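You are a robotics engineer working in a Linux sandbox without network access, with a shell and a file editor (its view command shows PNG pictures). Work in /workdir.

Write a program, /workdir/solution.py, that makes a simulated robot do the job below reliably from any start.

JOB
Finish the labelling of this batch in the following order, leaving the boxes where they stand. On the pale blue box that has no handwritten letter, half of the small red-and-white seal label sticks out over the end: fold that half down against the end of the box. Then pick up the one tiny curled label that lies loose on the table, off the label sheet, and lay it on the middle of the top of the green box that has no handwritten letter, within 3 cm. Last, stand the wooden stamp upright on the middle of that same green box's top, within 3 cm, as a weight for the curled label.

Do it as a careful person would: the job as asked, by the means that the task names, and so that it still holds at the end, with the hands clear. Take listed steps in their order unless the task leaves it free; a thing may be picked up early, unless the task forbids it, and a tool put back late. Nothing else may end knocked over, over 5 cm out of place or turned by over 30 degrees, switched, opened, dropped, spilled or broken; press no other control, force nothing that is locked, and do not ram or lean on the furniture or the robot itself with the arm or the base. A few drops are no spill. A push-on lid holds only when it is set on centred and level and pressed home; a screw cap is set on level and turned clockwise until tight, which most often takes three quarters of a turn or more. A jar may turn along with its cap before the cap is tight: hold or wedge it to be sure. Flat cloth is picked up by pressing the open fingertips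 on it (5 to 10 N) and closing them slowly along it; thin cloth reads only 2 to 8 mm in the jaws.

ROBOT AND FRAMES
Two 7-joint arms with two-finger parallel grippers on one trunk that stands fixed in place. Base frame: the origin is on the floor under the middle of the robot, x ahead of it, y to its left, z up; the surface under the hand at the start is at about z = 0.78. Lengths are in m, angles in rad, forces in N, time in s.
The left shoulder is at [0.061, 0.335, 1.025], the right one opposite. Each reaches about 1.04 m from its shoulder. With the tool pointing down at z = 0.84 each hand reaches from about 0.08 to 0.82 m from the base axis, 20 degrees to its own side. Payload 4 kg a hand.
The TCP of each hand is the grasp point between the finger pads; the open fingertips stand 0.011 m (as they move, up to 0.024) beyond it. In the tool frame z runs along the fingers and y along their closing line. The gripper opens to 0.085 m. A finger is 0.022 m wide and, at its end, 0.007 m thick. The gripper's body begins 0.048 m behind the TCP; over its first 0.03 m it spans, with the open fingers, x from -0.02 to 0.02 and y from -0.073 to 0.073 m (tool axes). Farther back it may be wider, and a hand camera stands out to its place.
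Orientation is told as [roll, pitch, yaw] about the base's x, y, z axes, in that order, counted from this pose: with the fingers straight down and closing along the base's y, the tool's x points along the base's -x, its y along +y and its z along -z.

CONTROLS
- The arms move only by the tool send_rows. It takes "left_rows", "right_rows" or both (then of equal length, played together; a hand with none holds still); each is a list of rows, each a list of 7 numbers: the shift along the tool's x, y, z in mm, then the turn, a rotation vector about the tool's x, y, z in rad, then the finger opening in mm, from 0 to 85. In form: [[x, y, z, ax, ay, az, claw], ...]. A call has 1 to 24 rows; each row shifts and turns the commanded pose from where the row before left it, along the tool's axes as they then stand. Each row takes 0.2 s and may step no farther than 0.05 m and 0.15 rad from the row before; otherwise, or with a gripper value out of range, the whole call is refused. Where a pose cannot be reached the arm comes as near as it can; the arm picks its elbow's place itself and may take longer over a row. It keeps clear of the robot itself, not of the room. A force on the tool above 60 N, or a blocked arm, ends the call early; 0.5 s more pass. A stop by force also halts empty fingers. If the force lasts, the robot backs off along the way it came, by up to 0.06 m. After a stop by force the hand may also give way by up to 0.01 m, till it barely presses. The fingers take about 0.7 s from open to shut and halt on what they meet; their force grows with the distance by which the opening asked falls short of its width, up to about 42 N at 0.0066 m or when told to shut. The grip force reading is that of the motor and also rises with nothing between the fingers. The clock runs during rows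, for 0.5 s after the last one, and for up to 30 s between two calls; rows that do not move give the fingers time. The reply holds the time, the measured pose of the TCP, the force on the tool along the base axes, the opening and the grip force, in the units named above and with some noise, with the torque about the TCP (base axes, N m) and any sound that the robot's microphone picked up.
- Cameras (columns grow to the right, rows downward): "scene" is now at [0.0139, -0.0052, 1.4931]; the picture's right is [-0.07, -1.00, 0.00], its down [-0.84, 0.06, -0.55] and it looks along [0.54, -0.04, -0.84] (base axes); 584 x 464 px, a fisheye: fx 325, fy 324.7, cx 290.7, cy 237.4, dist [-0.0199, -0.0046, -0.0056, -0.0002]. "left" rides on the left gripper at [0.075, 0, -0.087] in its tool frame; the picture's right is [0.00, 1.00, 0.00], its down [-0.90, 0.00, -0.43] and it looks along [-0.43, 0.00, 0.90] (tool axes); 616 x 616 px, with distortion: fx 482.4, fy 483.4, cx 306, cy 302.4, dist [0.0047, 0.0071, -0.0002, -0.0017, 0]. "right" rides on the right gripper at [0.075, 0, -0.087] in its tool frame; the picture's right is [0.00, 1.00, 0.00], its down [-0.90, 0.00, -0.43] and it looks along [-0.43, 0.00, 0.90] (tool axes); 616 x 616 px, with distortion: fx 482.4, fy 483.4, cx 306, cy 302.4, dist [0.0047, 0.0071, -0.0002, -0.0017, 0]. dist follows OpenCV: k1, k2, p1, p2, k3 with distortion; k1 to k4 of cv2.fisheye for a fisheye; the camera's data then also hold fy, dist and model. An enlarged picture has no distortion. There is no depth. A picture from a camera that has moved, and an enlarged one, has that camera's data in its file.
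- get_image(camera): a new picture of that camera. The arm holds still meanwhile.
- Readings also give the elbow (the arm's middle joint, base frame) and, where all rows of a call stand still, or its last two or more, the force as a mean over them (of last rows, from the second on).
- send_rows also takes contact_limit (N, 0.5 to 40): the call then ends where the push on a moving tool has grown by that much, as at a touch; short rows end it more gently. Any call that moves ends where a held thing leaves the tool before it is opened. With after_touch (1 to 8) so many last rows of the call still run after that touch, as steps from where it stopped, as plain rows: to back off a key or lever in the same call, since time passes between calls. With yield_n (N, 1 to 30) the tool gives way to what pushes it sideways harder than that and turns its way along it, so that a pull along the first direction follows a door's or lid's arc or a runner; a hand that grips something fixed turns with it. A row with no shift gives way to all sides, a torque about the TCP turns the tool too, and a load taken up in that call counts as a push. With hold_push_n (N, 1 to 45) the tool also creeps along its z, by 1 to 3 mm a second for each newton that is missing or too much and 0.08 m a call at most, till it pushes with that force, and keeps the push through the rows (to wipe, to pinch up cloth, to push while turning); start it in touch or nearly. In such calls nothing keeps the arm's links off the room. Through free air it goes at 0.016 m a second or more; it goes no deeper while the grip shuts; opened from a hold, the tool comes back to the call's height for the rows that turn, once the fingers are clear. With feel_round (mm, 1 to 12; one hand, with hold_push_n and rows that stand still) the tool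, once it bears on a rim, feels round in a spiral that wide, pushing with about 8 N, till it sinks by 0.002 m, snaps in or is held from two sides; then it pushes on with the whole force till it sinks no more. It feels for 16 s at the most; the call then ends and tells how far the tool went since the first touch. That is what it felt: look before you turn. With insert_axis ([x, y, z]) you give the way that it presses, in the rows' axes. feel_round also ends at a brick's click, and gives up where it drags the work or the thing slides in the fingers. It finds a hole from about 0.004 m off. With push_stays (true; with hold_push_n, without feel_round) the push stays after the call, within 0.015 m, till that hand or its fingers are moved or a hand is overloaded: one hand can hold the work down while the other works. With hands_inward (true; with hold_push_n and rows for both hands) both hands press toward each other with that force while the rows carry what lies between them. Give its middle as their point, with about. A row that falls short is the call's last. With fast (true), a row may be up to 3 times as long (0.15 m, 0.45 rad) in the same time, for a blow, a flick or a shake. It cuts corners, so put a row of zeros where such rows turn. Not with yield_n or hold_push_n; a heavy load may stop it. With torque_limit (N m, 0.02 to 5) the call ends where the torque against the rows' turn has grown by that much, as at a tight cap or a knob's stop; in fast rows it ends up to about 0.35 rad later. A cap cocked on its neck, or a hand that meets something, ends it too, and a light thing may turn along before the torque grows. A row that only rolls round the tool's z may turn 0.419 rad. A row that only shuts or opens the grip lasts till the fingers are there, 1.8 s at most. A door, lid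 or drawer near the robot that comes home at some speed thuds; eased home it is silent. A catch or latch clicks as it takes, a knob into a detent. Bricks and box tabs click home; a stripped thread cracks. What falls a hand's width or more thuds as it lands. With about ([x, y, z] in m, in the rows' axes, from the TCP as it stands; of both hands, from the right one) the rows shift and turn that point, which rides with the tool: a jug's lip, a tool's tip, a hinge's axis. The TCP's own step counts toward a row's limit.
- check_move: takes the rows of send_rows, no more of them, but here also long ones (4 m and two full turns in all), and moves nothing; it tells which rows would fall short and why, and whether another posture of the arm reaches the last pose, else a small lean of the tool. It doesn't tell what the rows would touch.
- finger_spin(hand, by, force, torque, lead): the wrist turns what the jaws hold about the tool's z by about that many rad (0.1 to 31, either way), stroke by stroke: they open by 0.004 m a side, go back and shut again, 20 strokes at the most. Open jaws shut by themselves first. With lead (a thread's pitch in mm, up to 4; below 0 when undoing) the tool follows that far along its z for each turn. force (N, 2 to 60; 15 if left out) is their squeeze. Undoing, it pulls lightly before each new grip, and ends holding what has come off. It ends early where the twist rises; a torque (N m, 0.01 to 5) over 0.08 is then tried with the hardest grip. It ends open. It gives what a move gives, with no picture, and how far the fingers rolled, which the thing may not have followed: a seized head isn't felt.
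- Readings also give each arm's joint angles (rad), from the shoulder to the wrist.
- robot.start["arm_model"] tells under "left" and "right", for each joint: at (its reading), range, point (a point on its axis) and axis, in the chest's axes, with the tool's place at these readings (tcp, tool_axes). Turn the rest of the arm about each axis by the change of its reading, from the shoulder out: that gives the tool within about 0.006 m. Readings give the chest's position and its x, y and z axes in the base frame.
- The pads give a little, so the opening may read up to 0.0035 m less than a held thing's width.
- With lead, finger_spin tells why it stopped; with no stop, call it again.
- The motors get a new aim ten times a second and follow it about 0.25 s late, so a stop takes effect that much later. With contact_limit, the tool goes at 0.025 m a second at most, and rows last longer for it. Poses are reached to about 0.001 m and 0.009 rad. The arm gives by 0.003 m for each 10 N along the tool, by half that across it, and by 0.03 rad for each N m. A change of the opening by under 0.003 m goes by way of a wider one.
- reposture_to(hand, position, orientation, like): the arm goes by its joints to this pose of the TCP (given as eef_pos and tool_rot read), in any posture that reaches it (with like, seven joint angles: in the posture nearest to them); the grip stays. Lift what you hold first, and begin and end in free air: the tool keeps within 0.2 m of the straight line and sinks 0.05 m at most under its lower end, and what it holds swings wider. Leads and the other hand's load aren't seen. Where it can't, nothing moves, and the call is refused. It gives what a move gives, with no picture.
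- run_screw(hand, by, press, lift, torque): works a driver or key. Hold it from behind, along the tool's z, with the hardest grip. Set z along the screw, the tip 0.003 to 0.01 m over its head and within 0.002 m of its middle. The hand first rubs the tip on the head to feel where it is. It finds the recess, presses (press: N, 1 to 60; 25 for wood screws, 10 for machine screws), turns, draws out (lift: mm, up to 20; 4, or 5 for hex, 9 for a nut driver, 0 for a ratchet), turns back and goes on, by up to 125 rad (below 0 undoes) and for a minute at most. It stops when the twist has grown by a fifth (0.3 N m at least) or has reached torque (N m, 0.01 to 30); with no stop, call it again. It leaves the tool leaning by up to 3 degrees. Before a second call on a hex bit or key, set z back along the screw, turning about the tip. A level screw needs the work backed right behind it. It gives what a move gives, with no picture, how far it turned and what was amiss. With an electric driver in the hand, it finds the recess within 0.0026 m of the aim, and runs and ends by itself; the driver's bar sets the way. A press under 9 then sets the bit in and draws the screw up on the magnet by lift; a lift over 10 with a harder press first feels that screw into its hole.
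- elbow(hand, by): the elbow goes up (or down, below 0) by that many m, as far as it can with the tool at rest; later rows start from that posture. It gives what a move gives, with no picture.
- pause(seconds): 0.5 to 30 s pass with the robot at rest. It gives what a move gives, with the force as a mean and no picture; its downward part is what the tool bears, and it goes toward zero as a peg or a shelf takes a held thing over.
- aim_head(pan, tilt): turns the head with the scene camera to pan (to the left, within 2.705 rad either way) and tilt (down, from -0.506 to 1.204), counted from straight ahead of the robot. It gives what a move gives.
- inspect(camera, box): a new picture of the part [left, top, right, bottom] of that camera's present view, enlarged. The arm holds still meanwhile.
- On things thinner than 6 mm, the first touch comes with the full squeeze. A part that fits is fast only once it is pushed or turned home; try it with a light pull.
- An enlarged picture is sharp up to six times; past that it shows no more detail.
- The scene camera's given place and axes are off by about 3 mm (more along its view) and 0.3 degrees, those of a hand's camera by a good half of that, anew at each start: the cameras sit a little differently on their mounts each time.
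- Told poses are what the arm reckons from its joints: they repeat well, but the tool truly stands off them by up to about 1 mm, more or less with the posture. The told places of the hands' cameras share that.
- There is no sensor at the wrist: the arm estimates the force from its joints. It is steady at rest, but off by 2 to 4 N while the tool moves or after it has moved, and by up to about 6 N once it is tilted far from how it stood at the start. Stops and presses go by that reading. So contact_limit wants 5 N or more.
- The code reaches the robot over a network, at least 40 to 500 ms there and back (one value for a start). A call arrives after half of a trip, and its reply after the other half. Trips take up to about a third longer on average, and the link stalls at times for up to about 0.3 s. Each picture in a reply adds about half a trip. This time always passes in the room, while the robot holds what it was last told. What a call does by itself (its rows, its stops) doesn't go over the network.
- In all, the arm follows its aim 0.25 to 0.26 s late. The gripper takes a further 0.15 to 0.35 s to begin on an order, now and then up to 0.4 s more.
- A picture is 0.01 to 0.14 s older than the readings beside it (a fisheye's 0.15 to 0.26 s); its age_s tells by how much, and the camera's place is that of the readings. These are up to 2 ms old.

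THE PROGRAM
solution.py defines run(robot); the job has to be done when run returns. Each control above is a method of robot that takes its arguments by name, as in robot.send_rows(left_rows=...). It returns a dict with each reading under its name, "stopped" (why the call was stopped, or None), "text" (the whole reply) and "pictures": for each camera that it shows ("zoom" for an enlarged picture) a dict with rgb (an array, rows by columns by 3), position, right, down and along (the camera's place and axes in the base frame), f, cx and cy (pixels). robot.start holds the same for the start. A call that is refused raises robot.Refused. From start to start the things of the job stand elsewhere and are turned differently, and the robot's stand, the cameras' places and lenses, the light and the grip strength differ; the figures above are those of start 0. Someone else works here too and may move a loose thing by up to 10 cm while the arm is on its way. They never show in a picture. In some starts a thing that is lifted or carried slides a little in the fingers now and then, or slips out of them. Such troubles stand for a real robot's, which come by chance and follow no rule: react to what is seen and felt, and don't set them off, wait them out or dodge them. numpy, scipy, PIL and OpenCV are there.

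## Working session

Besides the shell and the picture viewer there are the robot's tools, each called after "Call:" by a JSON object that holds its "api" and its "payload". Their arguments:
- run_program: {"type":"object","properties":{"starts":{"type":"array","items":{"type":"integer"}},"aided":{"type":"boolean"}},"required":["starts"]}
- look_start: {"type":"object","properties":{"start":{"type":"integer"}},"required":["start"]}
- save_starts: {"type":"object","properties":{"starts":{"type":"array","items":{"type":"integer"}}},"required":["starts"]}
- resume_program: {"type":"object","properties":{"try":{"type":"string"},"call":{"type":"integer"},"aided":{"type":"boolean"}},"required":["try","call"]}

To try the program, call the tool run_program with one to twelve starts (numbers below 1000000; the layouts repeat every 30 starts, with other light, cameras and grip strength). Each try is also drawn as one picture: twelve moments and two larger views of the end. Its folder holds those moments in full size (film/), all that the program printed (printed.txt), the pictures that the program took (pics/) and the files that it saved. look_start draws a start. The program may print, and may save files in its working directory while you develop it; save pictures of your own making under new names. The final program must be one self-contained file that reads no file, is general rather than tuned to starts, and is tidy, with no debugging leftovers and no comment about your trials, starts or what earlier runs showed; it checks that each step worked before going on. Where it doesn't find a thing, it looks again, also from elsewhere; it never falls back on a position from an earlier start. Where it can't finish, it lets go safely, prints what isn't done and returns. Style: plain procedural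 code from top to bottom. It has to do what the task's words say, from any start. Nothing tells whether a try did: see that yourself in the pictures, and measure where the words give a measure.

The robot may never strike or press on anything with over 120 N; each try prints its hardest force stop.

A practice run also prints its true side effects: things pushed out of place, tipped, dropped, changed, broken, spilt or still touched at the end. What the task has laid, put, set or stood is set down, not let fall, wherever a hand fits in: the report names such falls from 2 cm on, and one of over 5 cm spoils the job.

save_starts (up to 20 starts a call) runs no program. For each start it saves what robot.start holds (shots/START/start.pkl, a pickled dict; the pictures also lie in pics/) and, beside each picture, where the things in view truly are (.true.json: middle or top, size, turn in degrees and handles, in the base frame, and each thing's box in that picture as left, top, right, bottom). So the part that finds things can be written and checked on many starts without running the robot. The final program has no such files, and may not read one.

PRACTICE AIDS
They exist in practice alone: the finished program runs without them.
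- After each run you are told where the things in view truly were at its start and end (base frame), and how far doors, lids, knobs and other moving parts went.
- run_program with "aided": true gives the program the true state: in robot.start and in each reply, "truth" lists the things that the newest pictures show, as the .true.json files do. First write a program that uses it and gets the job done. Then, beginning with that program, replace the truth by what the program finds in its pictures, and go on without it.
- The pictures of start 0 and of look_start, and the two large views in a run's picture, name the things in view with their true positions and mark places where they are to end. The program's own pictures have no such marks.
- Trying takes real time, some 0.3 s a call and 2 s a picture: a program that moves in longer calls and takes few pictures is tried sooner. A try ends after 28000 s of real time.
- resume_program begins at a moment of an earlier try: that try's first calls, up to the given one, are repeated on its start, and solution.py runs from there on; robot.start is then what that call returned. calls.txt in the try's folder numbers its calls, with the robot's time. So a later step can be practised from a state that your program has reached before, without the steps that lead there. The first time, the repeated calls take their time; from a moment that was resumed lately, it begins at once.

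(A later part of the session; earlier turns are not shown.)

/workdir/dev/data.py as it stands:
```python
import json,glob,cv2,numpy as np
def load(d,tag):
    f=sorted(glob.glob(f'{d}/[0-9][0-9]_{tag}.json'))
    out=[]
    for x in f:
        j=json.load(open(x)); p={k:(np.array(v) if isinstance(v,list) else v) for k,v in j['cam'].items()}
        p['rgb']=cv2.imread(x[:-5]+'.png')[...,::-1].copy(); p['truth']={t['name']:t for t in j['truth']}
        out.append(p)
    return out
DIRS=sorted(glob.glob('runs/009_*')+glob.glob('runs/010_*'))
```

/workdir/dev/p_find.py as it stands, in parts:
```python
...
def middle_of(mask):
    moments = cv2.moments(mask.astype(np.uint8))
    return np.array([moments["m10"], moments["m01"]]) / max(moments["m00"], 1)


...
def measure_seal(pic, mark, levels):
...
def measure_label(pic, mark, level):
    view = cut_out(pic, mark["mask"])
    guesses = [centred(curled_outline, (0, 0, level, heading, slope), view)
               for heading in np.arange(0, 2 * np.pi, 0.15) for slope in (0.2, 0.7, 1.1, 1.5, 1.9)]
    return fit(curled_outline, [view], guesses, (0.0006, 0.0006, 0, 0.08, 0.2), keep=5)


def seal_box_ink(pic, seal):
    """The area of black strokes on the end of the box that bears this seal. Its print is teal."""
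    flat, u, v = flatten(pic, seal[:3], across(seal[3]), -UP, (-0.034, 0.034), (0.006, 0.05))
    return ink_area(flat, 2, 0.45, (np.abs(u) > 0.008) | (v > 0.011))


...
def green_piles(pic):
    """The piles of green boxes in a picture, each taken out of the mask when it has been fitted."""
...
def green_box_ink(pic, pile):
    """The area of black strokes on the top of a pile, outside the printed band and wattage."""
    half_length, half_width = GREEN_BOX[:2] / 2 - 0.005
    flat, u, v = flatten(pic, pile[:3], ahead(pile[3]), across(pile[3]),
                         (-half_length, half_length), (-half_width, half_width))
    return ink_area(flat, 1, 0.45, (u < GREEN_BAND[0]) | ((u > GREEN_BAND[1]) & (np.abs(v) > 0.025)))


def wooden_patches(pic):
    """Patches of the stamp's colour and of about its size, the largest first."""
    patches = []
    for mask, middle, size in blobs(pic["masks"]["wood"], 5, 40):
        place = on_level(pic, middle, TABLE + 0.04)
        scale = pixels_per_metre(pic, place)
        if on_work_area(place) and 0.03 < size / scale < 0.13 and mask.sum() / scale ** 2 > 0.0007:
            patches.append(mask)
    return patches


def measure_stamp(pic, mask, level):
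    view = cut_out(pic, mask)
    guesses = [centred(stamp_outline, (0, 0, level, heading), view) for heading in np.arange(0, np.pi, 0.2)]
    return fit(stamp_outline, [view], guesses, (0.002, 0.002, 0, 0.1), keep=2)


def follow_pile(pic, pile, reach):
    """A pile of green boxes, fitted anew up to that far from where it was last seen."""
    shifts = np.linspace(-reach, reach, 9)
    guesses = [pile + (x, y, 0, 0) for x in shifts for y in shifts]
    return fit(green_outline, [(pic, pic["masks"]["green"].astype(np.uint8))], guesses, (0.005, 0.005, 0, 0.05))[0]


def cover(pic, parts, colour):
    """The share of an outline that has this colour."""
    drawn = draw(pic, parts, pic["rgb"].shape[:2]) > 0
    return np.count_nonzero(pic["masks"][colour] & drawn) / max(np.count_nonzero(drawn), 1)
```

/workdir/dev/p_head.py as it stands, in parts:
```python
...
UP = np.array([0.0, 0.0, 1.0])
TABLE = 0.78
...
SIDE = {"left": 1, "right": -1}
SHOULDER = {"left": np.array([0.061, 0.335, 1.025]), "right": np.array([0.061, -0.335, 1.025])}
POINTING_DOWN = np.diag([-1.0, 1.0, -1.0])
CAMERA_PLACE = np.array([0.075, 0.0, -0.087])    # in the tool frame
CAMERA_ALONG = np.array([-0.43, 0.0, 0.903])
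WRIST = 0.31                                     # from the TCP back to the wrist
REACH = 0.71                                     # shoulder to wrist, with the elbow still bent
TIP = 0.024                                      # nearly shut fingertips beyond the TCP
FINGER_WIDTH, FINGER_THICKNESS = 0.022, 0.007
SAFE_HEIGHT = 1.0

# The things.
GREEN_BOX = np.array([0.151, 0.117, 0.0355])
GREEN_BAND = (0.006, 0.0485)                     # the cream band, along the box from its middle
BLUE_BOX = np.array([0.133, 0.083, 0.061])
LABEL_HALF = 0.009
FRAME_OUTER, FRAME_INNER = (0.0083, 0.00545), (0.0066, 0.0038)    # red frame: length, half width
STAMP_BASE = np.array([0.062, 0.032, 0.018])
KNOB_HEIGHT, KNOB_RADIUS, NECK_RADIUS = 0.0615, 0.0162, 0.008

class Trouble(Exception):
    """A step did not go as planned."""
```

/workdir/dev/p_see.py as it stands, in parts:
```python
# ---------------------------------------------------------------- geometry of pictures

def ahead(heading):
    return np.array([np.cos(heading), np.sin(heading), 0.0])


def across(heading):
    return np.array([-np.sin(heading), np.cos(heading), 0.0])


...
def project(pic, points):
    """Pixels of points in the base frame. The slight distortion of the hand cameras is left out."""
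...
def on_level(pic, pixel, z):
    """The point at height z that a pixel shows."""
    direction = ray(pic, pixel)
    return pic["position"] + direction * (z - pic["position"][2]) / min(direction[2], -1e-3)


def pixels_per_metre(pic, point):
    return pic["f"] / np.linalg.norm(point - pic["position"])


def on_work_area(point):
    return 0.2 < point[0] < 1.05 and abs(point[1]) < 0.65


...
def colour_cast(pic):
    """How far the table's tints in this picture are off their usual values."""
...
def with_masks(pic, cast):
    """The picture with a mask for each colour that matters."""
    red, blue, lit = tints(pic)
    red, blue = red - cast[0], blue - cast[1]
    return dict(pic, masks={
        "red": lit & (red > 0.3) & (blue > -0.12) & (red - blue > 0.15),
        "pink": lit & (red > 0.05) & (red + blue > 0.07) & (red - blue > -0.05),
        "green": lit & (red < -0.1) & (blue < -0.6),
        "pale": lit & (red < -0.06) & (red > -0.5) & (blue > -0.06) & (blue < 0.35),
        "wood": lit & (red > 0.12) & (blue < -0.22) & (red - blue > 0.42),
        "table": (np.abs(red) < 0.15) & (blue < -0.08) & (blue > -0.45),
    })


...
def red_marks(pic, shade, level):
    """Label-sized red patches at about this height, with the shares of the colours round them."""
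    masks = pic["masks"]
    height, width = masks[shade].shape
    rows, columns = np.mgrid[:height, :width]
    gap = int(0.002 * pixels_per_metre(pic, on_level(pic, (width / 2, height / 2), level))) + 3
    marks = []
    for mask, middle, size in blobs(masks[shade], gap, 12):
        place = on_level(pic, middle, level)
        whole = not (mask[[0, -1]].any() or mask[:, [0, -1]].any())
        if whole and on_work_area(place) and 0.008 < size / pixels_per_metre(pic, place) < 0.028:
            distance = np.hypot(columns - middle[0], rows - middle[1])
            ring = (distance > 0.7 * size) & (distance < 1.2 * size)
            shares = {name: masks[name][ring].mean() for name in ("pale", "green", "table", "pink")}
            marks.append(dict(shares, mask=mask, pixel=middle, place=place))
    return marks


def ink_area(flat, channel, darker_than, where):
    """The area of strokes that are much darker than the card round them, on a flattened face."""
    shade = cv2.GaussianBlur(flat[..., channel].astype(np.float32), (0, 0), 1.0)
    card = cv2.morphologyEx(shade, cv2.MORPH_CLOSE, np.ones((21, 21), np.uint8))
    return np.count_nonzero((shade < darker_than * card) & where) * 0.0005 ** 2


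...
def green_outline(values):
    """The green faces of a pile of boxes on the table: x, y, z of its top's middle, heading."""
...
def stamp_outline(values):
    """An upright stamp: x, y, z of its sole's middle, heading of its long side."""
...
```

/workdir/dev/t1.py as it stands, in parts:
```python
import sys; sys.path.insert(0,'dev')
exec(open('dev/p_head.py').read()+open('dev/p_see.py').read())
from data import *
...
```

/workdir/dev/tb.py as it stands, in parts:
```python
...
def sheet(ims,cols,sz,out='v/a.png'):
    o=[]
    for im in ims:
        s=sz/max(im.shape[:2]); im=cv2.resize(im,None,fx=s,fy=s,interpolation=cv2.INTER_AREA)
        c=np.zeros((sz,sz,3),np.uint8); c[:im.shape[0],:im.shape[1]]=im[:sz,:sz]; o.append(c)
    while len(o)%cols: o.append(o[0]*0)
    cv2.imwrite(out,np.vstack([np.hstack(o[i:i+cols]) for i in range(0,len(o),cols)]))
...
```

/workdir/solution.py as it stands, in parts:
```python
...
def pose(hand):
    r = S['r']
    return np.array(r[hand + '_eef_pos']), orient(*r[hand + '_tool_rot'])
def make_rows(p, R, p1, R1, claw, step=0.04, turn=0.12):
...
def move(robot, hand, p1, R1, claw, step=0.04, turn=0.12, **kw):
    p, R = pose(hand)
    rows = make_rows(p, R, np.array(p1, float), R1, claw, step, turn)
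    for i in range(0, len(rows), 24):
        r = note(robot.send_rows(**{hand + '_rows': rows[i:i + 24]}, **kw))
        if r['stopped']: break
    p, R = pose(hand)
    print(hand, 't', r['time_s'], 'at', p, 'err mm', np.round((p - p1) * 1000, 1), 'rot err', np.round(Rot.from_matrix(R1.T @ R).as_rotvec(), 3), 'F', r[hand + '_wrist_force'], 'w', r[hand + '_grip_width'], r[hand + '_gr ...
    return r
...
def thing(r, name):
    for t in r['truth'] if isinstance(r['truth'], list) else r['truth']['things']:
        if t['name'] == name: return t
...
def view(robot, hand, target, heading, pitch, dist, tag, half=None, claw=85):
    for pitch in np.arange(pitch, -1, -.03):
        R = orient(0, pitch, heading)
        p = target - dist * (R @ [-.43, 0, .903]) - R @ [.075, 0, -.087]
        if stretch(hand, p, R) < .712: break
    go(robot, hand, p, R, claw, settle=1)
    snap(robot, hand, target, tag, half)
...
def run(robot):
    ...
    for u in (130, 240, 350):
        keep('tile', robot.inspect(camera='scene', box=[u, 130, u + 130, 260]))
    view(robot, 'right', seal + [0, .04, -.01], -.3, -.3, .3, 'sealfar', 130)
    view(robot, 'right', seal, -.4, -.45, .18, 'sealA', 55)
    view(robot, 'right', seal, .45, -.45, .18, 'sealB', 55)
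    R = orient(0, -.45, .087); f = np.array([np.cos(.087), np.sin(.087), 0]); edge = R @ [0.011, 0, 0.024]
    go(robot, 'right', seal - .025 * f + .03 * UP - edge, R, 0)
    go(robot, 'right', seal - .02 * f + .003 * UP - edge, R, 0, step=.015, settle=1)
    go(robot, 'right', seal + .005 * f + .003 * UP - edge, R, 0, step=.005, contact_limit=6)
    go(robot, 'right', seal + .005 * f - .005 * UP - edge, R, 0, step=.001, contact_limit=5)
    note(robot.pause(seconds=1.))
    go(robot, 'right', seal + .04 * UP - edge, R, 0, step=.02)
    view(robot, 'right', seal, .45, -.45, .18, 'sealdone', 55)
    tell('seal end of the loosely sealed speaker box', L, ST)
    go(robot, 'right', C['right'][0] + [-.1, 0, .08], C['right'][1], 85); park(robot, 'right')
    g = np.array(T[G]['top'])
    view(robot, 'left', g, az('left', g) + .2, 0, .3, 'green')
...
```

```bash
cd /workdir && python3 - <<'EOF'
h=open('dev/p_head.py').read()
h=h.replace('''SAFE_HEIGHT = 1.0
''','''CLEAR_HEIGHT = 0.94                              # the hand passes over everything on the table
SWING_HEIGHT = 1.03                              # the same, for moves by the joints
''')
h=h.replace('''BLUE_BOX = np.array([0.133, 0.083, 0.061])
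LABEL_HALF = 0.009
''','''BLUE_BOX = np.array([0.133, 0.083, 0.0615])
BLUE_TOPS = TABLE + BLUE_BOX[2] * np.array([1, 2])
LABEL_HALF = 0.009
''')
h=h.replace('''

class Trouble''','''
ATTEMPTS = 4

# For each hand: the commanded place, rotation and claw, and whether it holds a thing.
hands = {}


class Trouble''')
open('dev/p_head.py','w').write(h)
s=open('dev/p_see.py').read()
s=s.replace('return dict(pic, masks={','return dict(pic, cast=cast, masks={')
open('dev/p_see.py','w').write(s)
EOF
cat > dev/p_move.py <<'EOF'


# ---------------------------------------------------------------- reach and room

def orientation(yaw, pitch=0.0, roll=0.0):
    return Rotation.from_euler("xyz", [roll, pitch, yaw]).as_matrix() @ POINTING_DOWN


def angle_between(rotation, other):
    return Rotation.from_matrix(rotation.T @ other).magnitude()


def nearest_hand(point):
    return "left" if point[1] > -0.04 else "right"


def azimuth(hand, point):
    """The heading from a shoulder to a point."""
    return np.arctan2(point[1] - SHOULDER[hand][1], point[0] - SHOULDER[hand][0])


def wrist_turn(hand, point, yaw):
    """How far a yaw is turned outward from the arm's own heading. The wrist is at ease from 0.3 on."""
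    return (SIDE[hand] * (yaw - azimuth(hand, point)) + 0.7) % (2 * np.pi) - 0.7


def turned(hand, point, turn):
    return orientation(azimuth(hand, point) + SIDE[hand] * turn)


def leaned(hand, point, rotation, lean):
    """The rotation with the fingers leaned away from the shoulder."""
    return Rotation.from_rotvec(-lean * across(azimuth(hand, point))).as_matrix() @ rotation


def stretch(hand, place, rotation):
    return np.linalg.norm(place - WRIST * rotation[:, 2] - SHOULDER[hand])


def reaching(hand, point, rotation, offset):
    """The pose that has a point at this offset in the tool frame, leaned no more than the reach needs."""
    for lean in np.arange(0, 0.9, 0.01):
        tilted = leaned(hand, point, rotation, lean)
        if stretch(hand, point - tilted @ offset, tilted) < REACH:
            return point - tilted @ offset, tilted
    raise Trouble("a place is out of reach")


def raised(hand, place, rotation, height):
    """The place, lifted to at least this height and drawn toward the shoulder till it is within reach."""
    place = np.array([place[0], place[1], max(place[2], height)])
    wrist = place - WRIST * rotation[:, 2] - SHOULDER[hand]
    distance = np.linalg.norm(wrist[:2])
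    place[:2] -= wrist[:2] / distance * max(distance - np.sqrt(max(REACH ** 2 - wrist[2] ** 2, 0)), 0)
    return place


def hand_points(place, rotation, claw):
    """Points on the outside of the fingers, the gripper's body and its camera."""
    finger = claw / 2000 + FINGER_THICKNESS
    levels = [(TIP, 0.011, finger), (-0.01, 0.011, finger + 0.01), (-0.048, 0.02, 0.073), (-0.078, 0.04, 0.073)]
    points = [(x * half_x, y * half_y, z) for z, half_x, half_y in levels for x in (-1, 1) for y in (-1, 0, 1)]
    points += [CAMERA_PLACE + (x, y, 0.02) for x in (-0.02, 0.02) for y in (-0.025, 0.025)]
    return place + np.array(points) @ rotation.T


def clearance(points, piles):
    """The least distance from points to piles of boxes, each given as (top's middle, heading, size)."""
    distances = [1.0]
    for top, heading, size in piles:
        offset = (points - top) @ np.array([ahead(heading), across(heading), UP]).T
        offset[:, :2] = np.abs(offset[:, :2]) - size[:2] / 2
        distances.append(np.linalg.norm(np.maximum(offset, 0), axis=1).min())
    return min(distances)


# ---------------------------------------------------------------- moves

def measured_pose(reading, hand):
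    roll, pitch, yaw = reading[hand + "_tool_rot"]
    return np.array(reading[hand + "_eef_pos"]), orientation(yaw, pitch, roll)


def straight_rows(start, rotation, place, end_rotation, claw, step):
    turn = Rotation.from_matrix(rotation.T @ end_rotation).as_rotvec()
    count = int(max(np.linalg.norm(place - start) / step, np.linalg.norm(turn) / 0.12)) + 1
    rows = []
    for _ in range(count):
        rows.append([*map(float, rotation.T @ (place - start) * 1000 / count), *map(float, turn / count), claw])
        rotation = rotation @ Rotation.from_rotvec(turn / count).as_matrix()
    return rows


def move(robot, hand, place, rotation=None, claw=None, step=0.04, settle=0, touch=None):
    """Go straight to a pose. With touch (N), stop at a contact. Returns the last reading."""
    state = hands[hand]
    start = state["place"]
    rotation = state["rotation"] if rotation is None else rotation
    claw = state["claw"] if claw is None else claw
    rows = straight_rows(start, state["rotation"], place, rotation, claw, step) + [[0] * 6 + [claw]] * settle
    options = {"contact_limit": touch} if touch else {}
    for first in range(0, len(rows), 24):
        reading = robot.send_rows(**{hand + "_rows": rows[first:first + 24]}, **options)
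        if reading["stopped"]:
            break
    here, here_rotation = measured_pose(reading, hand)
    touched = bool(touch and reading["stopped"] and "as much as was asked" in reading["stopped"])
    if touched:
        way = (place - start) / np.linalg.norm(place - start)
        place = start + way * ((here - start) @ way)
    error, angle = np.linalg.norm(here - place), angle_between(here_rotation, rotation)
    state.update(claw=claw, place=here if error > (0.0015 if settle else 0.005) else place,
                 rotation=here_rotation if angle > 0.02 else rotation)
    if reading["stopped"] and not touched:
        raise Trouble(reading["stopped"])
    if error > 0.012 or angle > 0.08:
        raise Trouble("the arm fell short of a pose")
    return reading


def shift(robot, hand, by, **options):
    return move(robot, hand, hands[hand]["place"] + by, **options)


def set_claw(robot, hand, claw):
    return shift(robot, hand, 0, claw=claw, settle=2)


def swing(robot, hand, place, rotation):
    """Go to a pose by the joints, into a posture with the elbow up and no joint near its end."""
    roll, pitch, yaw = Rotation.from_matrix(rotation @ POINTING_DOWN).as_euler("xyz")
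    posture = [-SIDE[hand] * azimuth(hand, place) - 0.3, 0.6, -0.5, 1.3, 0.3, 1.2,
               np.pi - 0.4 - wrist_turn(hand, place, yaw)]
    try:
        reading = robot.reposture_to(hand=hand, position=place.tolist(), orientation=[roll, pitch, yaw],
                                     like=np.clip(posture, -2.8, 2.8).tolist())
    except robot.Refused:
        return
    hands[hand]["place"], hands[hand]["rotation"] = measured_pose(reading, hand)


def travel(robot, hand, place, rotation, claw=85):
    """Bring an empty hand to a pose by a way that leads over everything on the table."""
    here, here_rotation = hands[hand]["place"], hands[hand]["rotation"]
    far = np.linalg.norm((place - here)[:2]) > 0.2 or angle_between(rotation, here_rotation) > 1.0
    height = SWING_HEIGHT if far else CLEAR_HEIGHT
    if here[2] < height - 0.002:
        move(robot, hand, raised(hand, here, here_rotation, height))
    if far:
        swing(robot, hand, raised(hand, place, rotation, height), rotation)
    if place[2] < CLEAR_HEIGHT - 0.002:
        move(robot, hand, raised(hand, place, rotation, CLEAR_HEIGHT), rotation, claw)
    move(robot, hand, place, rotation, claw, settle=1)


def park(robot, keep=None):
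    """Take the hands, except the one to keep, out of the work area and out of the head's view."""
    for hand, side in SIDE.items():
        place = np.array([0.48, side * 0.56, 1.05])
        if hand != keep and np.linalg.norm(hands[hand]["place"] - place) > 0.02:
            travel(robot, hand, place, turned(hand, place, 0.4))


def let_go(robot):
    """After trouble: set down whatever is held, and back off upward."""
    for hand, state in hands.items():
        try:
            if state["holding"]:
                state["holding"] = False
                if robot.pause(seconds=0.5)[hand + "_grip_width"] > 0.01 or state["tiny"]:
                    shift(robot, hand, (TABLE + 0.015 - state["place"][2]) * UP, step=0.004, touch=6)
                set_claw(robot, hand, 24 if state["tiny"] else 60)
            if state["place"][2] < CLEAR_HEIGHT:
                shift(robot, hand, -0.06 * state["rotation"][:, 2], step=0.02)
        except Trouble as trouble:
            print(f"While letting go: {trouble}.")


# ---------------------------------------------------------------- looking

def picture(robot, camera):
    pic = robot.get_image(camera=camera)["pictures"][camera]
    return dict(with_masks(pic, colour_cast(pic)), camera=camera)


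def enlarged(robot, pic, point, half):
    """A new picture of the part round a point, which is twice half pixels wide in pic."""
    u, v = np.clip(project(pic, point), half, np.array(pic["rgb"].shape[1::-1]) - half).astype(int).tolist()
    reply = robot.inspect(camera=pic["camera"], box=[u - half, v - half, u + half, v + half])
    return with_masks(reply["pictures"]["zoom"], pic["cast"])


def look_at(robot, hand, point, distance, rotation=None):
    """A picture by a hand's camera, from at least that far."""
    rotation = turned(hand, point, 0.35) if rotation is None else rotation
    place, rotation = reaching(hand, point, rotation, CAMERA_PLACE + distance * CAMERA_ALONG)
    back = -rotation @ CAMERA_ALONG
    park(robot, keep=hand)
    travel(robot, hand, place + back * max(CLEAR_HEIGHT - place[2], 0) / back[2], rotation)
    return picture(robot, hand)


def search(robot, what, find, *known):
    """Run a finder on the head camera's picture and, failing that, on the hand cameras' from elsewhere."""
    park(robot)
    found = find(robot, picture(robot, "scene"), *known)
    for x, y in ((0.7, 0.15), (0.45, 0.15), (0.7, -0.2), (0.45, -0.2)):
        if found is None:
            spot = np.array([x, y, TABLE])
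            found = find(robot, look_at(robot, nearest_hand(spot), spot, 0.42), *known)
    if found is None:
        raise Trouble(f"{what} was not found")
    return found


def marks_in_view(robot, pic, level):
    """The label-sized red marks that a camera sees. The head's picture is enlarged piece by piece."""
    pieces = [pic]
    if pic["camera"] == "scene":
        pieces = [enlarged(robot, pic, np.array([x, y, TABLE]), 70) for x in (0.8, 0.48) for y in (-0.3, 0, 0.3)]
    marks = [mark for piece in pieces for mark in red_marks(piece, "pink", level)]
    distinct = []
    for mark in sorted(marks, key=lambda mark: -mark["area"]):
        if all(np.linalg.norm(mark["place"] - other["place"]) > 0.012 for other in distinct):
            distinct.append(mark)
    return distinct


def mark_near(pic, point, within):
    """The largest red mark that lies near a point, if there is one."""
    marks = red_marks(pic, "red", point[2])
    return next((mark for mark in marks if np.linalg.norm(mark["place"] - point) < within), None)
EOF
cat > dev/p_job.py <<'EOF'


# ---------------------------------------------------------------- step 1: the seal

def find_seal(robot, wide, piles):
    """The raised seal on a pale blue box without a letter. The blue piles that are seen are noted."""
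    for mark in [mark for mark in marks_in_view(robot, wide, BLUE_TOPS[-1]) if mark["pale"] > 0.8][:4]:
        hand = nearest_hand(mark["place"])
        rotation = leaned(hand, mark["place"], turned(hand, mark["place"], 0.35), 0.3)
        pic = enlarged(robot, look_at(robot, hand, mark["place"], 0.3, rotation), mark["place"], 180)
        found = None
        for near in red_marks(pic, "red", BLUE_TOPS[-1]):
            seal, quality = measure_seal(pic, near, BLUE_TOPS) if near["pale"] > 0.6 else (None, 0)
            if quality > 0.62:
                piles.append((seal[:3] + BLUE_BOX[0] / 2 * ahead(seal[3]), seal[3], BLUE_BOX))
                if 0.3 < seal[4] < 1.9 and seal_box_ink(pic, seal) < LEAST_INK:
                    found = seal
        if found is not None:
            return found
    return None


def examine_seal(robot, hand, seal):
    for turn in (0.5, -0.4):
        wide = look_at(robot, hand, seal[:3], 0.19, orientation(seal[3] + SIDE[hand] * turn, -0.45))
        pic = enlarged(robot, wide, seal[:3], 60)
        mark = mark_near(pic, seal[:3], 0.015)
        measured, quality = measure_seal(pic, mark, [seal[2]]) if mark else (None, 0)
        if quality > 0.75:
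            return measured
    raise Trouble("the seal was not seen well")


def fold_seal(robot, job):
    """Sweep the free half over the box's edge with the shut fingertips, and press it down."""
    if "seal" not in job:
        job["seal"] = search(robot, "the loose seal", find_seal, job["piles"])
    seal = job.pop("seal")
    hand = nearest_hand(seal)
    job["seal"] = seal = examine_seal(robot, hand, seal)

    inward, rotation = ahead(seal[3]), orientation(seal[3], -0.45)
    start = seal[:3] + LABEL_HALF / 2 * UP - rotation @ (FINGER_WIDTH / 2, 0, TIP)
    travel(robot, hand, start - 0.025 * inward + 0.03 * UP, rotation, claw=0)
    move(robot, hand, start - 0.018 * inward, step=0.015, settle=1)
    move(robot, hand, start + LABEL_HALF / 2 * inward, step=0.005, touch=6)
    shift(robot, hand, -0.012 * UP, step=0.001, touch=5)
    robot.pause(seconds=1.0)
    shift(robot, hand, 0.04 * UP, step=0.02)

    if examine_seal(robot, hand, seal)[4] > 0.25:
        raise Trouble("the seal still stands up")


# ---------------------------------------------------------------- step 2: the curled label

def find_green_box(robot, wide, piles):
    """The green box without a letter. The other green piles are noted."""
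    found = None
    for pile in green_piles(wide):
        pic = enlarged(robot, wide, pile[:3], 55) if wide["camera"] == "scene" else wide
        pile = follow_pile(pic, pile, 0.015)
        if found is None and cover(pic, green_outline(pile), "green") > 0.8 and green_box_ink(pic, pile) < LEAST_INK:
            found = pile
        else:
            piles.append((pile[:3], pile[3], GREEN_BOX))
    return found


def examine_box(robot, job):
    """Measure the green box anew from above, and return the picture."""
    if "box" not in job:
        job["box"] = search(robot, "the green box without a letter", find_green_box, job["piles"])
    box = job.pop("box")
    pic = look_at(robot, nearest_hand(box), box[:3], 0.27)
    box = follow_pile(pic, box, 0.1)
    if cover(pic, green_outline(box), "green") < 0.7:
        raise Trouble("the green box was not seen well")
    job["box"] = box
    return pic


def all_piles(job):
    return job["piles"] + [(job["box"][:3], job["box"][3], GREEN_BOX)]


def examine_label(robot, point):
    """The curled label near a point, measured from the first side that shows it well."""
    hand = nearest_hand(point)
    for turn in (0.35, 1.2, 2.2):
        wide = look_at(robot, hand, point, 0.24, turned(hand, point, turn))
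        marks = [mark for mark in red_marks(wide, "pink", point[2]) if mark["pink"] < 0.1 and mark["pale"] < 0.5]
        marks = [mark for mark in marks if np.linalg.norm(mark["place"] - point) < 0.12]
        for mark in sorted(marks, key=lambda mark: np.linalg.norm(mark["place"] - point))[:2]:
            pic = enlarged(robot, wide, mark["place"], 55)
            near = mark_near(pic, mark["place"], 0.012)
            label, quality = measure_label(pic, near, point[2]) if near else (None, 0)
            if quality > 0.75:
                return label
    return None


def find_label(robot, wide, piles):
    """The label that lies alone on the bare table: neither on the sheet nor on a box."""
    for mark in marks_in_view(robot, wide, TABLE):
        sight = np.linspace(mark["place"], wide["position"], 200)
        if mark["table"] > 0.4 and mark["pink"] < 0.1 and clearance(sight, piles) > 0:
            label = examine_label(robot, mark["place"])
            if label is not None:
                return label
    return None


def pinch_label(robot, hand, label):
    """Pinch the label across its fold. Returns the hand's rotation and its tips' height over the ground."""
    fold, tips = label[:3], np.array([0, 0, TIP])
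    yaw = min(label[3] + np.pi / 2, label[3] - np.pi / 2, key=lambda yaw: abs(wrist_turn(hand, fold, yaw) - 1.8))
    upright = orientation(yaw)
    travel(robot, hand, *reaching(hand, fold + 0.08 * UP, upright, tips), claw=28)
    pic = enlarged(robot, picture(robot, hand), fold, 70)
    if not mark_near(pic, fold, 0.01):
        raise Trouble("the label is no longer where it was")

    place, rotation = reaching(hand, fold + 0.012 * UP, upright, tips)
    move(robot, hand, place, rotation, step=0.02, settle=1)
    shift(robot, hand, -0.018 * UP, step=0.002, touch=5)
    shift(robot, hand, 0.001 * UP, settle=1)
    height = (hands[hand]["place"] + rotation @ tips - fold)[2]
    if height > 0.006:
        raise Trouble("the fingers met something before the table")
    set_claw(robot, hand, 0)
    hands[hand].update(holding=True, tiny=True)
    lifted = np.array([fold[0], fold[1], max(fold[2] + 0.035, TABLE + 0.06)])
    move(robot, hand, *reaching(hand, lifted, upright, tips), step=0.01, settle=1)
    if mark_near(enlarged(robot, picture(robot, hand), fold, 70), fold, 0.012):
        hands[hand]["holding"] = False
        raise Trouble("the label stayed behind")
    return upright, height


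def label_on_box(robot, job):
    """The label, if it lies on the green box."""
    wide = examine_box(robot, job)
    top = job["box"][:3]
    pic = enlarged(robot, wide, top, 170)
    for mark in red_marks(pic, "red", top[2]):
        if clearance(mark["place"][None], all_piles(job)[-1:]) < 0.001:
            label, quality = measure_label(pic, mark, top[2])
            if quality > 0.55:
                return label
    return None


def off_middle(job, point):
    return np.linalg.norm(point[:2] - job["box"][:2])


def lay_label(robot, job):
    """Pinch up the curled label and lay it on the middle of the green box."""
    label = label_on_box(robot, job)
    if label is None:
        label = search(robot, "the curled label", find_label, all_piles(job))
    if off_middle(job, label) > 0.015:
        hand, top, tips = nearest_hand(label), job["box"][:3], np.array([0, 0, TIP])
        upright, height = pinch_label(robot, hand, label)
        place, rotation = reaching(hand, top + 0.025 * UP, upright, tips)
        move(robot, hand, place, rotation, step=0.02)
        move(robot, hand, place + (height + 0.002 - 0.025) * UP, step=0.004, settle=1, touch=5)
        hands[hand]["holding"] = False
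        set_claw(robot, hand, 6)
        shift(robot, hand, 0.002 * UP, claw=24, settle=2)
        move(robot, hand, *reaching(hand, top + 0.06 * UP, upright, tips), step=0.015)
        label = label_on_box(robot, job)
    if label is None or off_middle(job, label) > 0.02:
        raise Trouble("the label does not lie on the middle of the box")
    job["label"] = label - [*job["box"][:3], 0, 0]


# ---------------------------------------------------------------- step 3: the stamp

def stamp_in(pic, job):
    """The upright stamp in a picture, on the table or on the green box."""
    for mask in wooden_patches(pic):
        stamp, quality = measure_stamp(pic, mask, job["box"][2])
        if clearance(stamp[None, :3], all_piles(job)[-1:]) > 0.001:
            stamp, quality = measure_stamp(pic, mask, TABLE)
        if quality > 0.78:
            return stamp
    return None


def find_stamp(robot, wide, job):
    for mask in wooden_patches(wide)[:3]:
        point = on_level(wide, middle_of(mask), TABLE + 0.04)
        stamp = stamp_in(look_at(robot, nearest_hand(point), point, 0.3), job)
        if stamp is not None:
            return stamp
    return None


def plan_grip(stamp, job):
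    """The hand, and its rotations at the stamp and at the box, with the least lean and room to spare."""
    knob, goal = stamp[:3] + KNOB_HEIGHT * UP, job["box"][:3] + KNOB_HEIGHT * UP
    plans = []
    for hand in SIDE:
        for turn in (0.3, 0.0, 0.7, 1.1, 1.5, 1.9):
            for lean in np.arange(0, 0.75, 0.03):
                rotations = [leaned(hand, point, turned(hand, point, turn), lean) for point in (knob, goal)]
                poses = list(zip((knob, goal), rotations))
                stretches = [stretch(hand, point + 0.04 * UP, rotation) for point, rotation in poses]
                if max(stretches) < REACH and min(stretches) > 0.25:
                    room = min(clearance(hand_points(*pose, 60), all_piles(job)) for pose in poses)
                    cost = lean + 0.3 * abs(turn - 0.3) + 0.3 * (hand != nearest_hand(knob)) + 80 * max(0.02 - room, 0)
                    plans.append((cost, hand, *rotations))
    if not plans:
        raise Trouble("the stamp is out of reach")
    return min(plans, key=lambda plan: plan[0])[1:]


def grip_place(foot, rotation):
    return foot + KNOB_HEIGHT * UP - 0.005 * rotation[:, 2]


def grip_stamp(robot, hand, stamp, rotation, job):
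    """Grip the stamp by its knob, after a last look from close by. Returns where it stood."""
    travel(robot, hand, grip_place(stamp[:3], rotation) - 0.075 * rotation[:, 2], rotation, claw=60)
    seen = stamp_in(picture(robot, hand), job)
    if seen is None or np.linalg.norm(seen[:3] - stamp[:3]) > 0.015:
        raise Trouble("the stamp is no longer where it was")
    move(robot, hand, grip_place(seen[:3], rotation), step=0.015, settle=1)
    width = set_claw(robot, hand, 0)[hand + "_grip_width"]
    hands[hand].update(holding=True, tiny=False)
    if abs(width - 2 * KNOB_RADIUS) > 0.006:
        raise Trouble("the fingers missed the stamp's knob")
    return seen


def carrying_height(stamp, job):
    """The lowest height of the stamp's sole at which it passes the boxes on its way."""
    body = np.vstack(stamp_outline(stamp)) - stamp[:3]
    for height in job["box"][2] + np.array([0.015, 0.05, 0.1]):
        way = np.linspace([*stamp[:2], height], [*job["box"][:2], height], 30)
        if clearance((way[:, None] + body).reshape(-1, 3), job["piles"]) > 0.012:
            break
    return height


def stand_stamp(robot, job):
    """Carry the stamp by its knob and set it on the label, so that its sole smooths the curl open."""
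    stamp = search(robot, "the upright stamp", find_stamp, job)
    if off_middle(job, stamp) < 0.022:
        return
    hand, at_stamp, at_box = plan_grip(stamp, job)
    park(robot, keep=hand)
    stamp = grip_stamp(robot, hand, stamp, at_stamp, job)
    rise = (carrying_height(stamp, job) - stamp[2]) * UP
    shift(robot, hand, rise, step=0.015)

    outward = ahead(job["label"][3])
    on_label = job["label"][:3] + 0.002 * outward
    over = grip_place(job["box"][:3] + on_label - 0.012 * outward, at_box)
    move(robot, hand, np.array([over[0], over[1], hands[hand]["place"][2]]), at_box, step=0.02, settle=1)
    job["box"] = follow_pile(picture(robot, hand), job["box"], 0.1)
    goal = grip_place(job["box"][:3] + on_label, at_box)
    move(robot, hand, goal + 0.015 * UP - 0.012 * outward, step=0.004, touch=8)
    move(robot, hand, goal + 0.002 * UP, step=0.003, touch=8)
    shift(robot, hand, -0.012 * UP, step=0.002, touch=6)
    hands[hand]["holding"] = False
    set_claw(robot, hand, 60)
    shift(robot, hand, -0.09 * at_box[:, 2], step=0.02, settle=1)

    pic = picture(robot, hand)
    job["box"] = follow_pile(pic, job["box"], 0.02)
    stamp = stamp_in(pic, job)
    if stamp is None or off_middle(job, stamp) > 0.022:
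        raise Trouble("the stamp does not stand on the middle of the box")


# ---------------------------------------------------------------- the job

def attempt(robot, step, job):
    """Try a step till it has worked, a few times at most."""
    for _ in range(ATTEMPTS):
        try:
            step(robot, job)
            return True
        except (Trouble, robot.Refused) as trouble:
            print(f"Trouble in {step.__name__}: {trouble}.")
            let_go(robot)
    return False


def clear_hands(robot, job):
    park(robot)


def run(robot):
    for hand in SIDE:
        place, rotation = measured_pose(robot.start, hand)
        hands[hand] = {"place": place, "rotation": rotation, "claw": 85, "holding": False}
    robot.aim_head(pan=0.0, tilt=0.85)

    job = {"piles": []}
    steps = [("folding the seal", fold_seal), ("laying the label on the green box", lay_label),
             ("standing the stamp on it", stand_stamp)]
    while steps and attempt(robot, steps[0][1], job):
        steps.pop(0)
    attempt(robot, clear_hands, job)
    print("Not done: " + ", ".join(name for name, _ in steps) + "." if steps else "The job is done.")
EOF
python3 - <<'EOF'
s=open('/workdir/dev/p_see.py').read()
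s=s.replace('''        if whole and on_work_area(place) and 0.008 < size / pixels_per_metre(pic, place) < 0.028:''','''        scale = pixels_per_metre(pic, place)
        if whole and on_work_area(place) and 0.008 < size / scale < 0.028:''').replace('pixel=middle, place=place))','pixel=middle, place=place, area=mask.sum() / scale ** 2))')
open('/workdir/dev/p_see.py','w').write(s)
s=open('/workdir/dev/p_find.py').read()
s=s.replace('''    half_length, half_width = GREEN_BOX[:2] / 2 - 0.005''','''    half_length, half_width = GREEN_BOX[:2] / 2 - 0.004''').replace('''ink_area(flat, 1, 0.45, (u < GREEN_BAND[0]) | ((u > GREEN_BAND[1]) & (np.abs(v) > 0.025)))''','''ink_area(flat, 1, 0.55, (u < GREEN_BAND[0] - 0.003) | ((u > GREEN_BAND[1] + 0.002) & (np.abs(v) > 0.025)))''')
open('/workdir/dev/p_find.py','w').write(s)
h=open('/workdir/dev/p_head.py').read()
h=h.replace('LABEL_HALF = 0.009\n','LEAST_INK = 25e-6                                # the least area of a handwritten letter\nLABEL_HALF = 0.009\n')
open('/workdir/dev/p_head.py','w').write(h)
EOF
cat > dev/shim.py <<'EOF'


# ---- dev shim
import sys as _sys
_log = open('log.txt', 'w')
def _say(*a): _log.write(' '.join(str(x) for x in a) + '\n'); _log.flush()
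np.set_printoptions(suppress=True, precision=4, linewidth=200)
def _wrap(name):
    f = globals()[name]
    def g(*a, **k):
        r = f(*a, **k)
        _say('   =', name, r if not isinstance(r, tuple) or name != 'plan_grip' else (r[0], Rotation.from_matrix(r[1] @ POINTING_DOWN).as_euler('xyz')))
        return r
    globals()[name] = g
for _n in ('measure_seal', 'measure_label', 'measure_stamp', 'follow_pile', 'green_box_ink', 'seal_box_ink', 'cover', 'plan_grip', 'carrying_height'): _wrap(_n)
class _Spy:
    def __init__(s, robot): s.r = robot; s.start = robot.start; s.Refused = robot.Refused; s.n = 0
    def __getattr__(s, name):
        f = getattr(s.r, name)
        def g(**k):
            s.n += 1
            fr = _sys._getframe(1); chain = []
            while fr and fr.f_code.co_name != 'attempt' and len(chain) < 5: chain.append(fr.f_code.co_name); fr = fr.f_back
            try: r = f(**k)
            except s.Refused as e:
                _say(s.n, name, 'REFUSED', e); raise
            h = k.get('hand') or ('left' if 'left_rows' in k else 'right' if 'right_rows' in k else None)
            if h: _say(s.n, r.get('time_s'), '<'.join(chain[:3]), h[0], r[h + '_eef_pos'], r[h + '_tool_rot'], 'F', r[h + '_wrist_force'], 'w', r[h + '_grip_width'], 'J', np.round(r[h + '_joint angles'], 1).tolist(), r['stopped'] or '', *[l for l in r['text'].split('\n') if not l.startswith(('time_s', 'left_', 'right_', 'chest', 'head', 'left joints', 'right joints')) and not r['stopped']])
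            else: _say(s.n, r.get('time_s'), name, '<'.join(chain[:3]), k)
            return r
        return g
_run = run
import builtins as _b
def print(*a): _say('PRINT', *a); _b.print(*a)
def run(robot): _run(_Spy(robot))
EOF
cat > dev/build.sh <<'EOF'
cd /workdir
cat dev/p_head.py dev/p_see.py dev/p_find.py dev/p_move.py dev/p_job.py > solution.py
[ "$1" = final ] || cat dev/shim.py >> solution.py
python3 -m pyflakes solution.py 2>/dev/null || python3 -m py_compile solution.py
wc -l solution.py
EOF
sh dev/build.sh
```

```text
953 solution.py
```

Call:
{"api": "run_program", "payload": {"starts": [50]}}

```text
start 50: the program ran to its end; ended at 537 s after 316 calls; force stops 0; side effects: none; picture: runs/011_start50/film.png
truly, at the start (base frame, m): curled stray label middle [0.588, 0.279, 0.78], turned 115.0 degrees; face of the half-sealed charger box top [0.566, 0.18, 0.816], turned 2.0 degrees; rubber stamp middle [0.532, 0.014, 0.819], turned -90.0 degrees; rear flap of the half-sealed charger box middle [0.563, 0.254, 0.796], turned to 0.0 degrees (shut 0.0, open 70.0); half-sealed charger box middle [0.566, 0.18, 0.798], turned 2.0 degrees; curled stray label end middle [0.594, 0.281, 0.784], turned to -64.0 degrees (shut 0.0, open 90.0); label sheet middle [0.656, 0.325, 0.78], turned -83.0 degrees; flap of the sealed charger box marked c middle [0.652, 0.079, 0.832], turned to 0.0 degrees (shut 0.0, open 70.0); second strip of backing paper middle [0.688, 0.329, 0.78], turned to -4.0 degrees (shut 0.0, open 100.0); end of the label in the eighth column of the first middle [0.704, 0.298, 0.781], turned to -0.0 degrees (shut 0.0, open 90.0); end of the label in the sixth column of the first  middle [0.7, 0.325, 0.781], turned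 to -0.0 degrees (shut 0.0, open 90.0); end of the label in the ninth column of the first  middle [0.706, 0.285, 0.781], turned to -0.0 degrees (shut 0.0, open 90.0); end of the label in the fifth column of the first  middle [0.699, 0.338, 0.781], turned to -0.0 degrees (shut 0.0, open 90.0); end of the label in the tenth column of the first  middle [0.707, 0.271, 0.781], turned to -0.0 degrees (shut 0.0, open 90.0); end of the label in the fourth column of the first middle [0.697, 0.351, 0.781], turned to -0.0 degrees (shut 0.0, open 90.0); end of the label in the third column of the first  middle [0.695, 0.365, 0.781], turned to -0.0 degrees (shut 0.0, open 90.0)
truly, at the end (base frame, m): seal end of the loosely sealed speaker box middle [0.657, -0.121, 0.907], turned to 22.0 degrees (shut 0.0, open 90.0); face of the half-sealed charger box top [0.566, 0.18, 0.816], turned 2.0 degrees; rubber stamp middle [0.532, 0.014, 0.819], turned -90.0 degrees; label sheet middle [0.656, 0.325, 0.78], turned -83.0 degrees; second strip of backing paper middle [0.688, 0.329, 0.78], turned to -4.0 degrees (shut 0.0, open 100.0)
truly, parts that move: rear flap of the half-sealed charger box turns from 0 (shut) to 70 (open) degrees: 0 at the start, 0 to 0 on the way, 0 at the end; curled stray label end turns from 0 (shut) to 90 (open) degrees: -64 at the start, -64 to -64 on the way, -64 at the end; flap of the sealed charger box marked c turns from 0 (shut) to 70 (open) degrees: 0 at the start, 0 to 0 on the way, 0 at the end; second strip of backing paper turns from 0 (shut) to 100 (open) degrees: -4 at the start, -4 to -4 on the way, -4 at the end; end of the label in the eighth column of the first turns from 0 (shut) to 90 (open) degrees: -0 at the start, -0 to -0 on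 the way, -0 at the end; end of the label in the sixth column of the first  turns from 0 (shut) to 90 (open) degrees: -0 at the start, -0 to -0 on the way, -0 at the end; end of the label in the ninth column of the first  turns from 0 (shut) to 90 (open) degrees: -0 at the start, -0 to -0 on the way, -0 at the end; end of the label in the fifth column of the first  turns from 0 (shut) to 90 (open) degrees: -0 at the start, -0 to -0 on the way, -0 at the end
Trouble in fold_seal: the loose seal was not found.
Trouble in fold_seal: the loose seal was not found.
Trouble in fold_seal: the loose seal was not found.
Trouble in fold_seal: the loose seal was not found.
Not done: folding the seal, laying the label on the green box, standing the stamp on it.
```

```bash
cd /workdir && head -50 runs/011_start50/log.txt | cut -c1-230; ls runs/011_start50/pics | head -30
```

```text
1 1.5 aim_head run<run<<module> {'pan': 0.0, 'tilt': 0.85}
2 10.6 swing<travel<park l [0.4802, 0.5596, 1.0499] [0.003, 0.0, 0.888] F [-0.2, 0.6, -1.3] w 0.0852 J [-0.8, 0.5, -0.6, 1.3, 0.3, 1.4, 2.5] 
3 11.9 move<travel<park l [0.4797, 0.5608, 1.0498] [-0.007, 0.002, 0.897] F [0.4, 0.7, -1.1] w 0.0852 J [-0.9, 0.5, -0.6, 1.3, 0.2, 1.4, 2.5] 
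4 14.8 move<travel<park r [0.4794, -0.5598, 1.0495] [0.0, 0.002, -0.896] F [2.1, 0.0, 1.1] w 0.0852 J [0.1, 0.6, 1.2, 1.3, -0.5, 1.5, -3.1] 
5 None get_image picture<search<fold_seal {'camera': 'scene'}
6 None inspect enlarged<marks_in_view<find_seal {'camera': 'scene', 'box': [310, 135, 450, 275]}
7 None inspect enlarged<marks_in_view<find_seal {'camera': 'scene', 'box': [220, 134, 360, 274]}
8 None inspect enlarged<marks_in_view<find_seal {'camera': 'scene', 'box': [131, 135, 271, 275]}
9 None inspect enlarged<marks_in_view<find_seal {'camera': 'scene', 'box': [330, 216, 470, 356]}
10 None inspect enlarged<marks_in_view<find_seal {'camera': 'scene', 'box': [220, 218, 360, 358]}
11 None inspect enlarged<marks_in_view<find_seal {'camera': 'scene', 'box': [111, 215, 251, 355]}
12 36.3 swing<travel<look_at r [0.559, -0.1355, 1.0631] [0.105, -0.276, -0.023] F [0.5, 1.7, 1.0] w 0.0852 J [-0.0, 0.4, -0.6, 1.4, 0.3, 1.1, 2.5] 
13 37.6 move<travel<look_at r [0.5587, -0.1366, 1.0643] [0.106, -0.284, -0.014] F [0.4, 1.5, 0.9] w 0.0852 J [-0.0, 0.4, -0.6, 1.4, 0.3, 1.1, 2.5] 
14 None get_image picture<look_at<find_seal {'camera': 'right'}
15 None inspect enlarged<find_seal<search {'camera': 'right', 'box': [126, 119, 486, 479]}
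   = measure_seal (array([ 0.6548, -0.1201,  0.903 ,  0.0815, -0.0628]), np.float64(0.5566166439290586))
   = measure_seal (array([ 0.6542, -0.0316,  0.903 ,  0.0871, -0.0659]), np.float64(0.5790251107828656))
16 42.3 swing<travel<park r [0.4801, -0.5604, 1.0495] [0.003, 0.003, -0.891] F [0.6, 1.0, -0.7] w 0.0852 J [-0.9, 0.5, -0.6, 1.3, 0.3, 1.4, 2.5] 
17 43.6 move<travel<park r [0.4801, -0.5599, 1.0506] [-0.006, -0.006, -0.89] F [-0.5, 0.7, -1.0] w 0.0852 J [-0.8, 0.5, -0.6, 1.3, 0.3, 1.4, 2.5] 
18 47.5 swing<travel<look_at l [0.5635, 0.0079, 1.064] [-0.105, -0.278, -0.176] F [0.0, 1.5, 1.5] w 0.0852 J [0.2, 0.6, -0.6, 1.2, 0.4, 1.2, 2.5] 
19 48.8 move<travel<look_at l [0.5647, 0.0087, 1.0637] [-0.105, -0.286, -0.185] F [-0.3, 1.3, 1.7] w 0.0852 J [0.2, 0.5, -0.6, 1.2, 0.4, 1.2, 2.5] 
20 None get_image picture<look_at<find_seal {'camera': 'left'}
21 None inspect enlarged<find_seal<search {'camera': 'left', 'box': [125, 119, 485, 479]}
   = measure_seal (array([ 0.6597, -0.0314,  0.903 ,  0.0927, -0.0224]), np.float64(0.7101827676240209))
   = measure_seal (array([ 0.7147, -0.1662,  0.8415, -0.0749,  1.5841]), np.float64(0.411214953271028))
22 54.3 swing<travel<park l [0.4802, 0.5602, 1.0496] [0.0, 0.003, 0.888] F [1.4, 0.4, -1.4] w 0.0852 J [-0.9, 0.5, -0.6, 1.3, 0.3, 1.4, 2.5] 
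23 55.6 move<travel<park l [0.4803, 0.56, 1.05] [0.0, 0.004, 0.897] F [1.1, 0.6, -1.3] w 0.0852 J [-0.8, 0.5, -0.6, 1.3, 0.3, 1.4, 2.5] 
24 58.4 swing<travel<look_at r [0.4952, -0.1274, 1.0643] [0.106, -0.284, 0.042] F [0.4, 0.9, 1.3] w 0.0852 J [-0.2, 0.3, -0.8, 1.6, 0.3, 1.1, 2.5] 
25 59.7 move<travel<look_at r [0.4953, -0.128, 1.0629] [0.108, -0.283, 0.04] F [-0.3, 1.4, 1.4] w 0.0852 J [-0.2, 0.3, -0.8, 1.6, 0.3, 1.1, 2.5] 
26 None get_image picture<look_at<find_seal {'camera': 'right'}
27 None inspect enlarged<find_seal<search {'camera': 'right', 'box': [126, 122, 486, 482]}
   = measure_seal (array([ 0.656 , -0.1199,  0.903 ,  0.1611,  0.0151]), np.float64(0.47554806070826305))
   = measure_seal (array([ 0.6536, -0.0315,  0.903 ,  0.0045, -0.0606]), np.float64(0.46277665995975853))
28 64.1 swing<travel<park r [0.4792, -0.5601, 1.0497] [0.0, 0.0, -0.889] F [2.4, 1.1, 0.1] w 0.0852 J [-0.8, 0.5, -0.6, 1.3, 0.2, 1.4, 2.6] 
29 65.3 move<travel<park r [0.4807, -0.5601, 1.0498] [0.0, 0.0, -0.897] F [1.3, 1.3, 1.2] w 0.0852 J [-0.8, 0.5, -0.6, 1.3, 0.2, 1.4, 2.5] 
30 69.1 swing<travel<look_at l [0.5017, 0.0168, 1.0634] [-0.103, -0.285, -0.221] F [0.4, 2.7, -1.4] w 0.0852 J [0.2, 0.4, -0.6, 1.4, 0.3, 1.1, 2.5] 
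31 70.4 move<travel<look_at l [0.5023, 0.0184, 1.0642] [-0.107, -0.276, -0.229] F [0.4, 0.8, 0.0] w 0.0852 J [0.2, 0.4, -0.6, 1.4, 0.3, 1.1, 2.5] 
32 None get_image picture<look_at<find_seal {'camera': 'left'}
33 None inspect enlarged<find_seal<search {'camera': 'left', 'box': [126, 123, 486, 483]}
   = measure_seal (array([ 0.6604, -0.0313,  0.903 ,  0.0887, -0.036 ]), np.float64(0.6758147512864494))
   = measure_seal (array([ 0.7303, -0.1686,  0.8415, -0.1133,  1.342 ]), np.float64(0.3979328165374677))
34 73.9 move<travel<look_at l [0.5952, 0.1432, 1.072] [0.0, 0.002, 0.063] F [-0.8, 0.4, 0.4] w 0.0852 J [0.1, 0.7, -0.5, 0.8, 0.3, 1.7, 2.6] 
35 None get_image picture<look_at<search {'camera': 'left'}
36 77.8 swing<travel<look_at l [0.3443, 0.1594, 1.0723] [0.002, -0.005, -0.093] F [0.7, 0.4, -0.4] w 0.0852 J [-0.1, 0.1, -0.7, 1.7, 0.1, 1.4, 2.6] 
37 79.1 move<travel<look_at l [0.3458, 0.1606, 1.0722] [0.0, 0.005, -0.092] F [0.0, 0.4, 0.7] w 0.0852 J [-0.1, 0.1, -0.7, 1.7, 0.1, 1.4, 2.6] 
38 None get_image picture<look_at<search {'camera': 'left'}
39 81.8 move<travel<look_at l [0.4859, 0.0497, 1.0631] [-0.107, -0.274, -0.192] F [-1.3, -0.4, -0.4] w 0.0852 J [0.1, 0.4, -0.7, 1.5, 0.3, 1.1, 2.5] 
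40 None get_image picture<look_at<find_seal {'camera': 'left'}
41 None inspect enlarged<find_seal<search {'camera': 'left', 'box': [125, 123, 485, 483]}
   = measure_seal (array([ 0.6609, -0.0318,  0.903 ,  0.1131, -0.0587]), np.float64(0.6524271844660194))
000_left.json
000_left.png
000_right.json
000_right.png
000_scene.json
000_scene.png
006_scene.json
006_scene.png
007_zoom.json
007_zoom.png
008_zoom.json
008_zoom.png
009_zoom.json
009_zoom.png
010_zoom.json
010_zoom.png
011_zoom.json
011_zoom.png
012_zoom.json
012_zoom.png
016_right.json
016_right.png
017_zoom.json
017_zoom.png
024_left.json
024_left.png
025_zoom.json
025_zoom.png
032_right.json
032_right.png
```

```bash
cd /workdir && cat > dev/rp.py <<'EOF'
exec(open('dev/tb.py').read())
import json
def rp(d,n):
    f=glob.glob(f'{d}/pics/{n:03d}_*.json'); f=[x for x in f if 'true' not in x][0]
    j=json.load(open(f)); p={k:(np.array(v) if isinstance(v,list) else v) for k,v in j.items()}
    p['rgb']=cv2.imread(f[:-5]+'.png')[...,::-1].copy(); return p
def rz(d,n,w=None):
    w=n-1 if w is None else w
    return with_masks(rp(d,n),colour_cast(rp(d,w)))
EOF
cat > dev/t9.py <<'EOF'
exec(open('dev/rp.py').read())
d='runs/011_start50'
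ims=[]
for n in (17,25):
    p=rz(d,n); print({k:v for k,v in p.items() if k not in('rgb','masks')})
    ims+= [over(p,[]),over(p,[],p['masks']['red']),over(p,[],p['masks']['pink'])]
sheet(ims,3,530)
EOF
python3 dev/t9.py
```

```text
{'position': array([ 0.463, -0.145,  1.126]), 'right': array([-0.017,  0.995,  0.101]), 'down': array([ 0.745, -0.054,  0.665]), 'along': array([ 0.667,  0.086, -0.74 ]), 'f': 826.0, 'cx': 307.3, 'cy': 313.6, 'age_s': 0.085, 'cast': array([ 0.064, -0.038])}
{'position': array([0.471, 0.035, 1.126]), 'right': array([ 0.211,  0.972, -0.101]), 'down': array([ 0.74 , -0.091,  0.666]), 'along': array([ 0.638, -0.215, -0.739]), 'f': 826.0, 'cx': 309.0, 'cy': 313.6, 'age_s': 0.087, 'cast': array([ 0.029, -0.027])}
```

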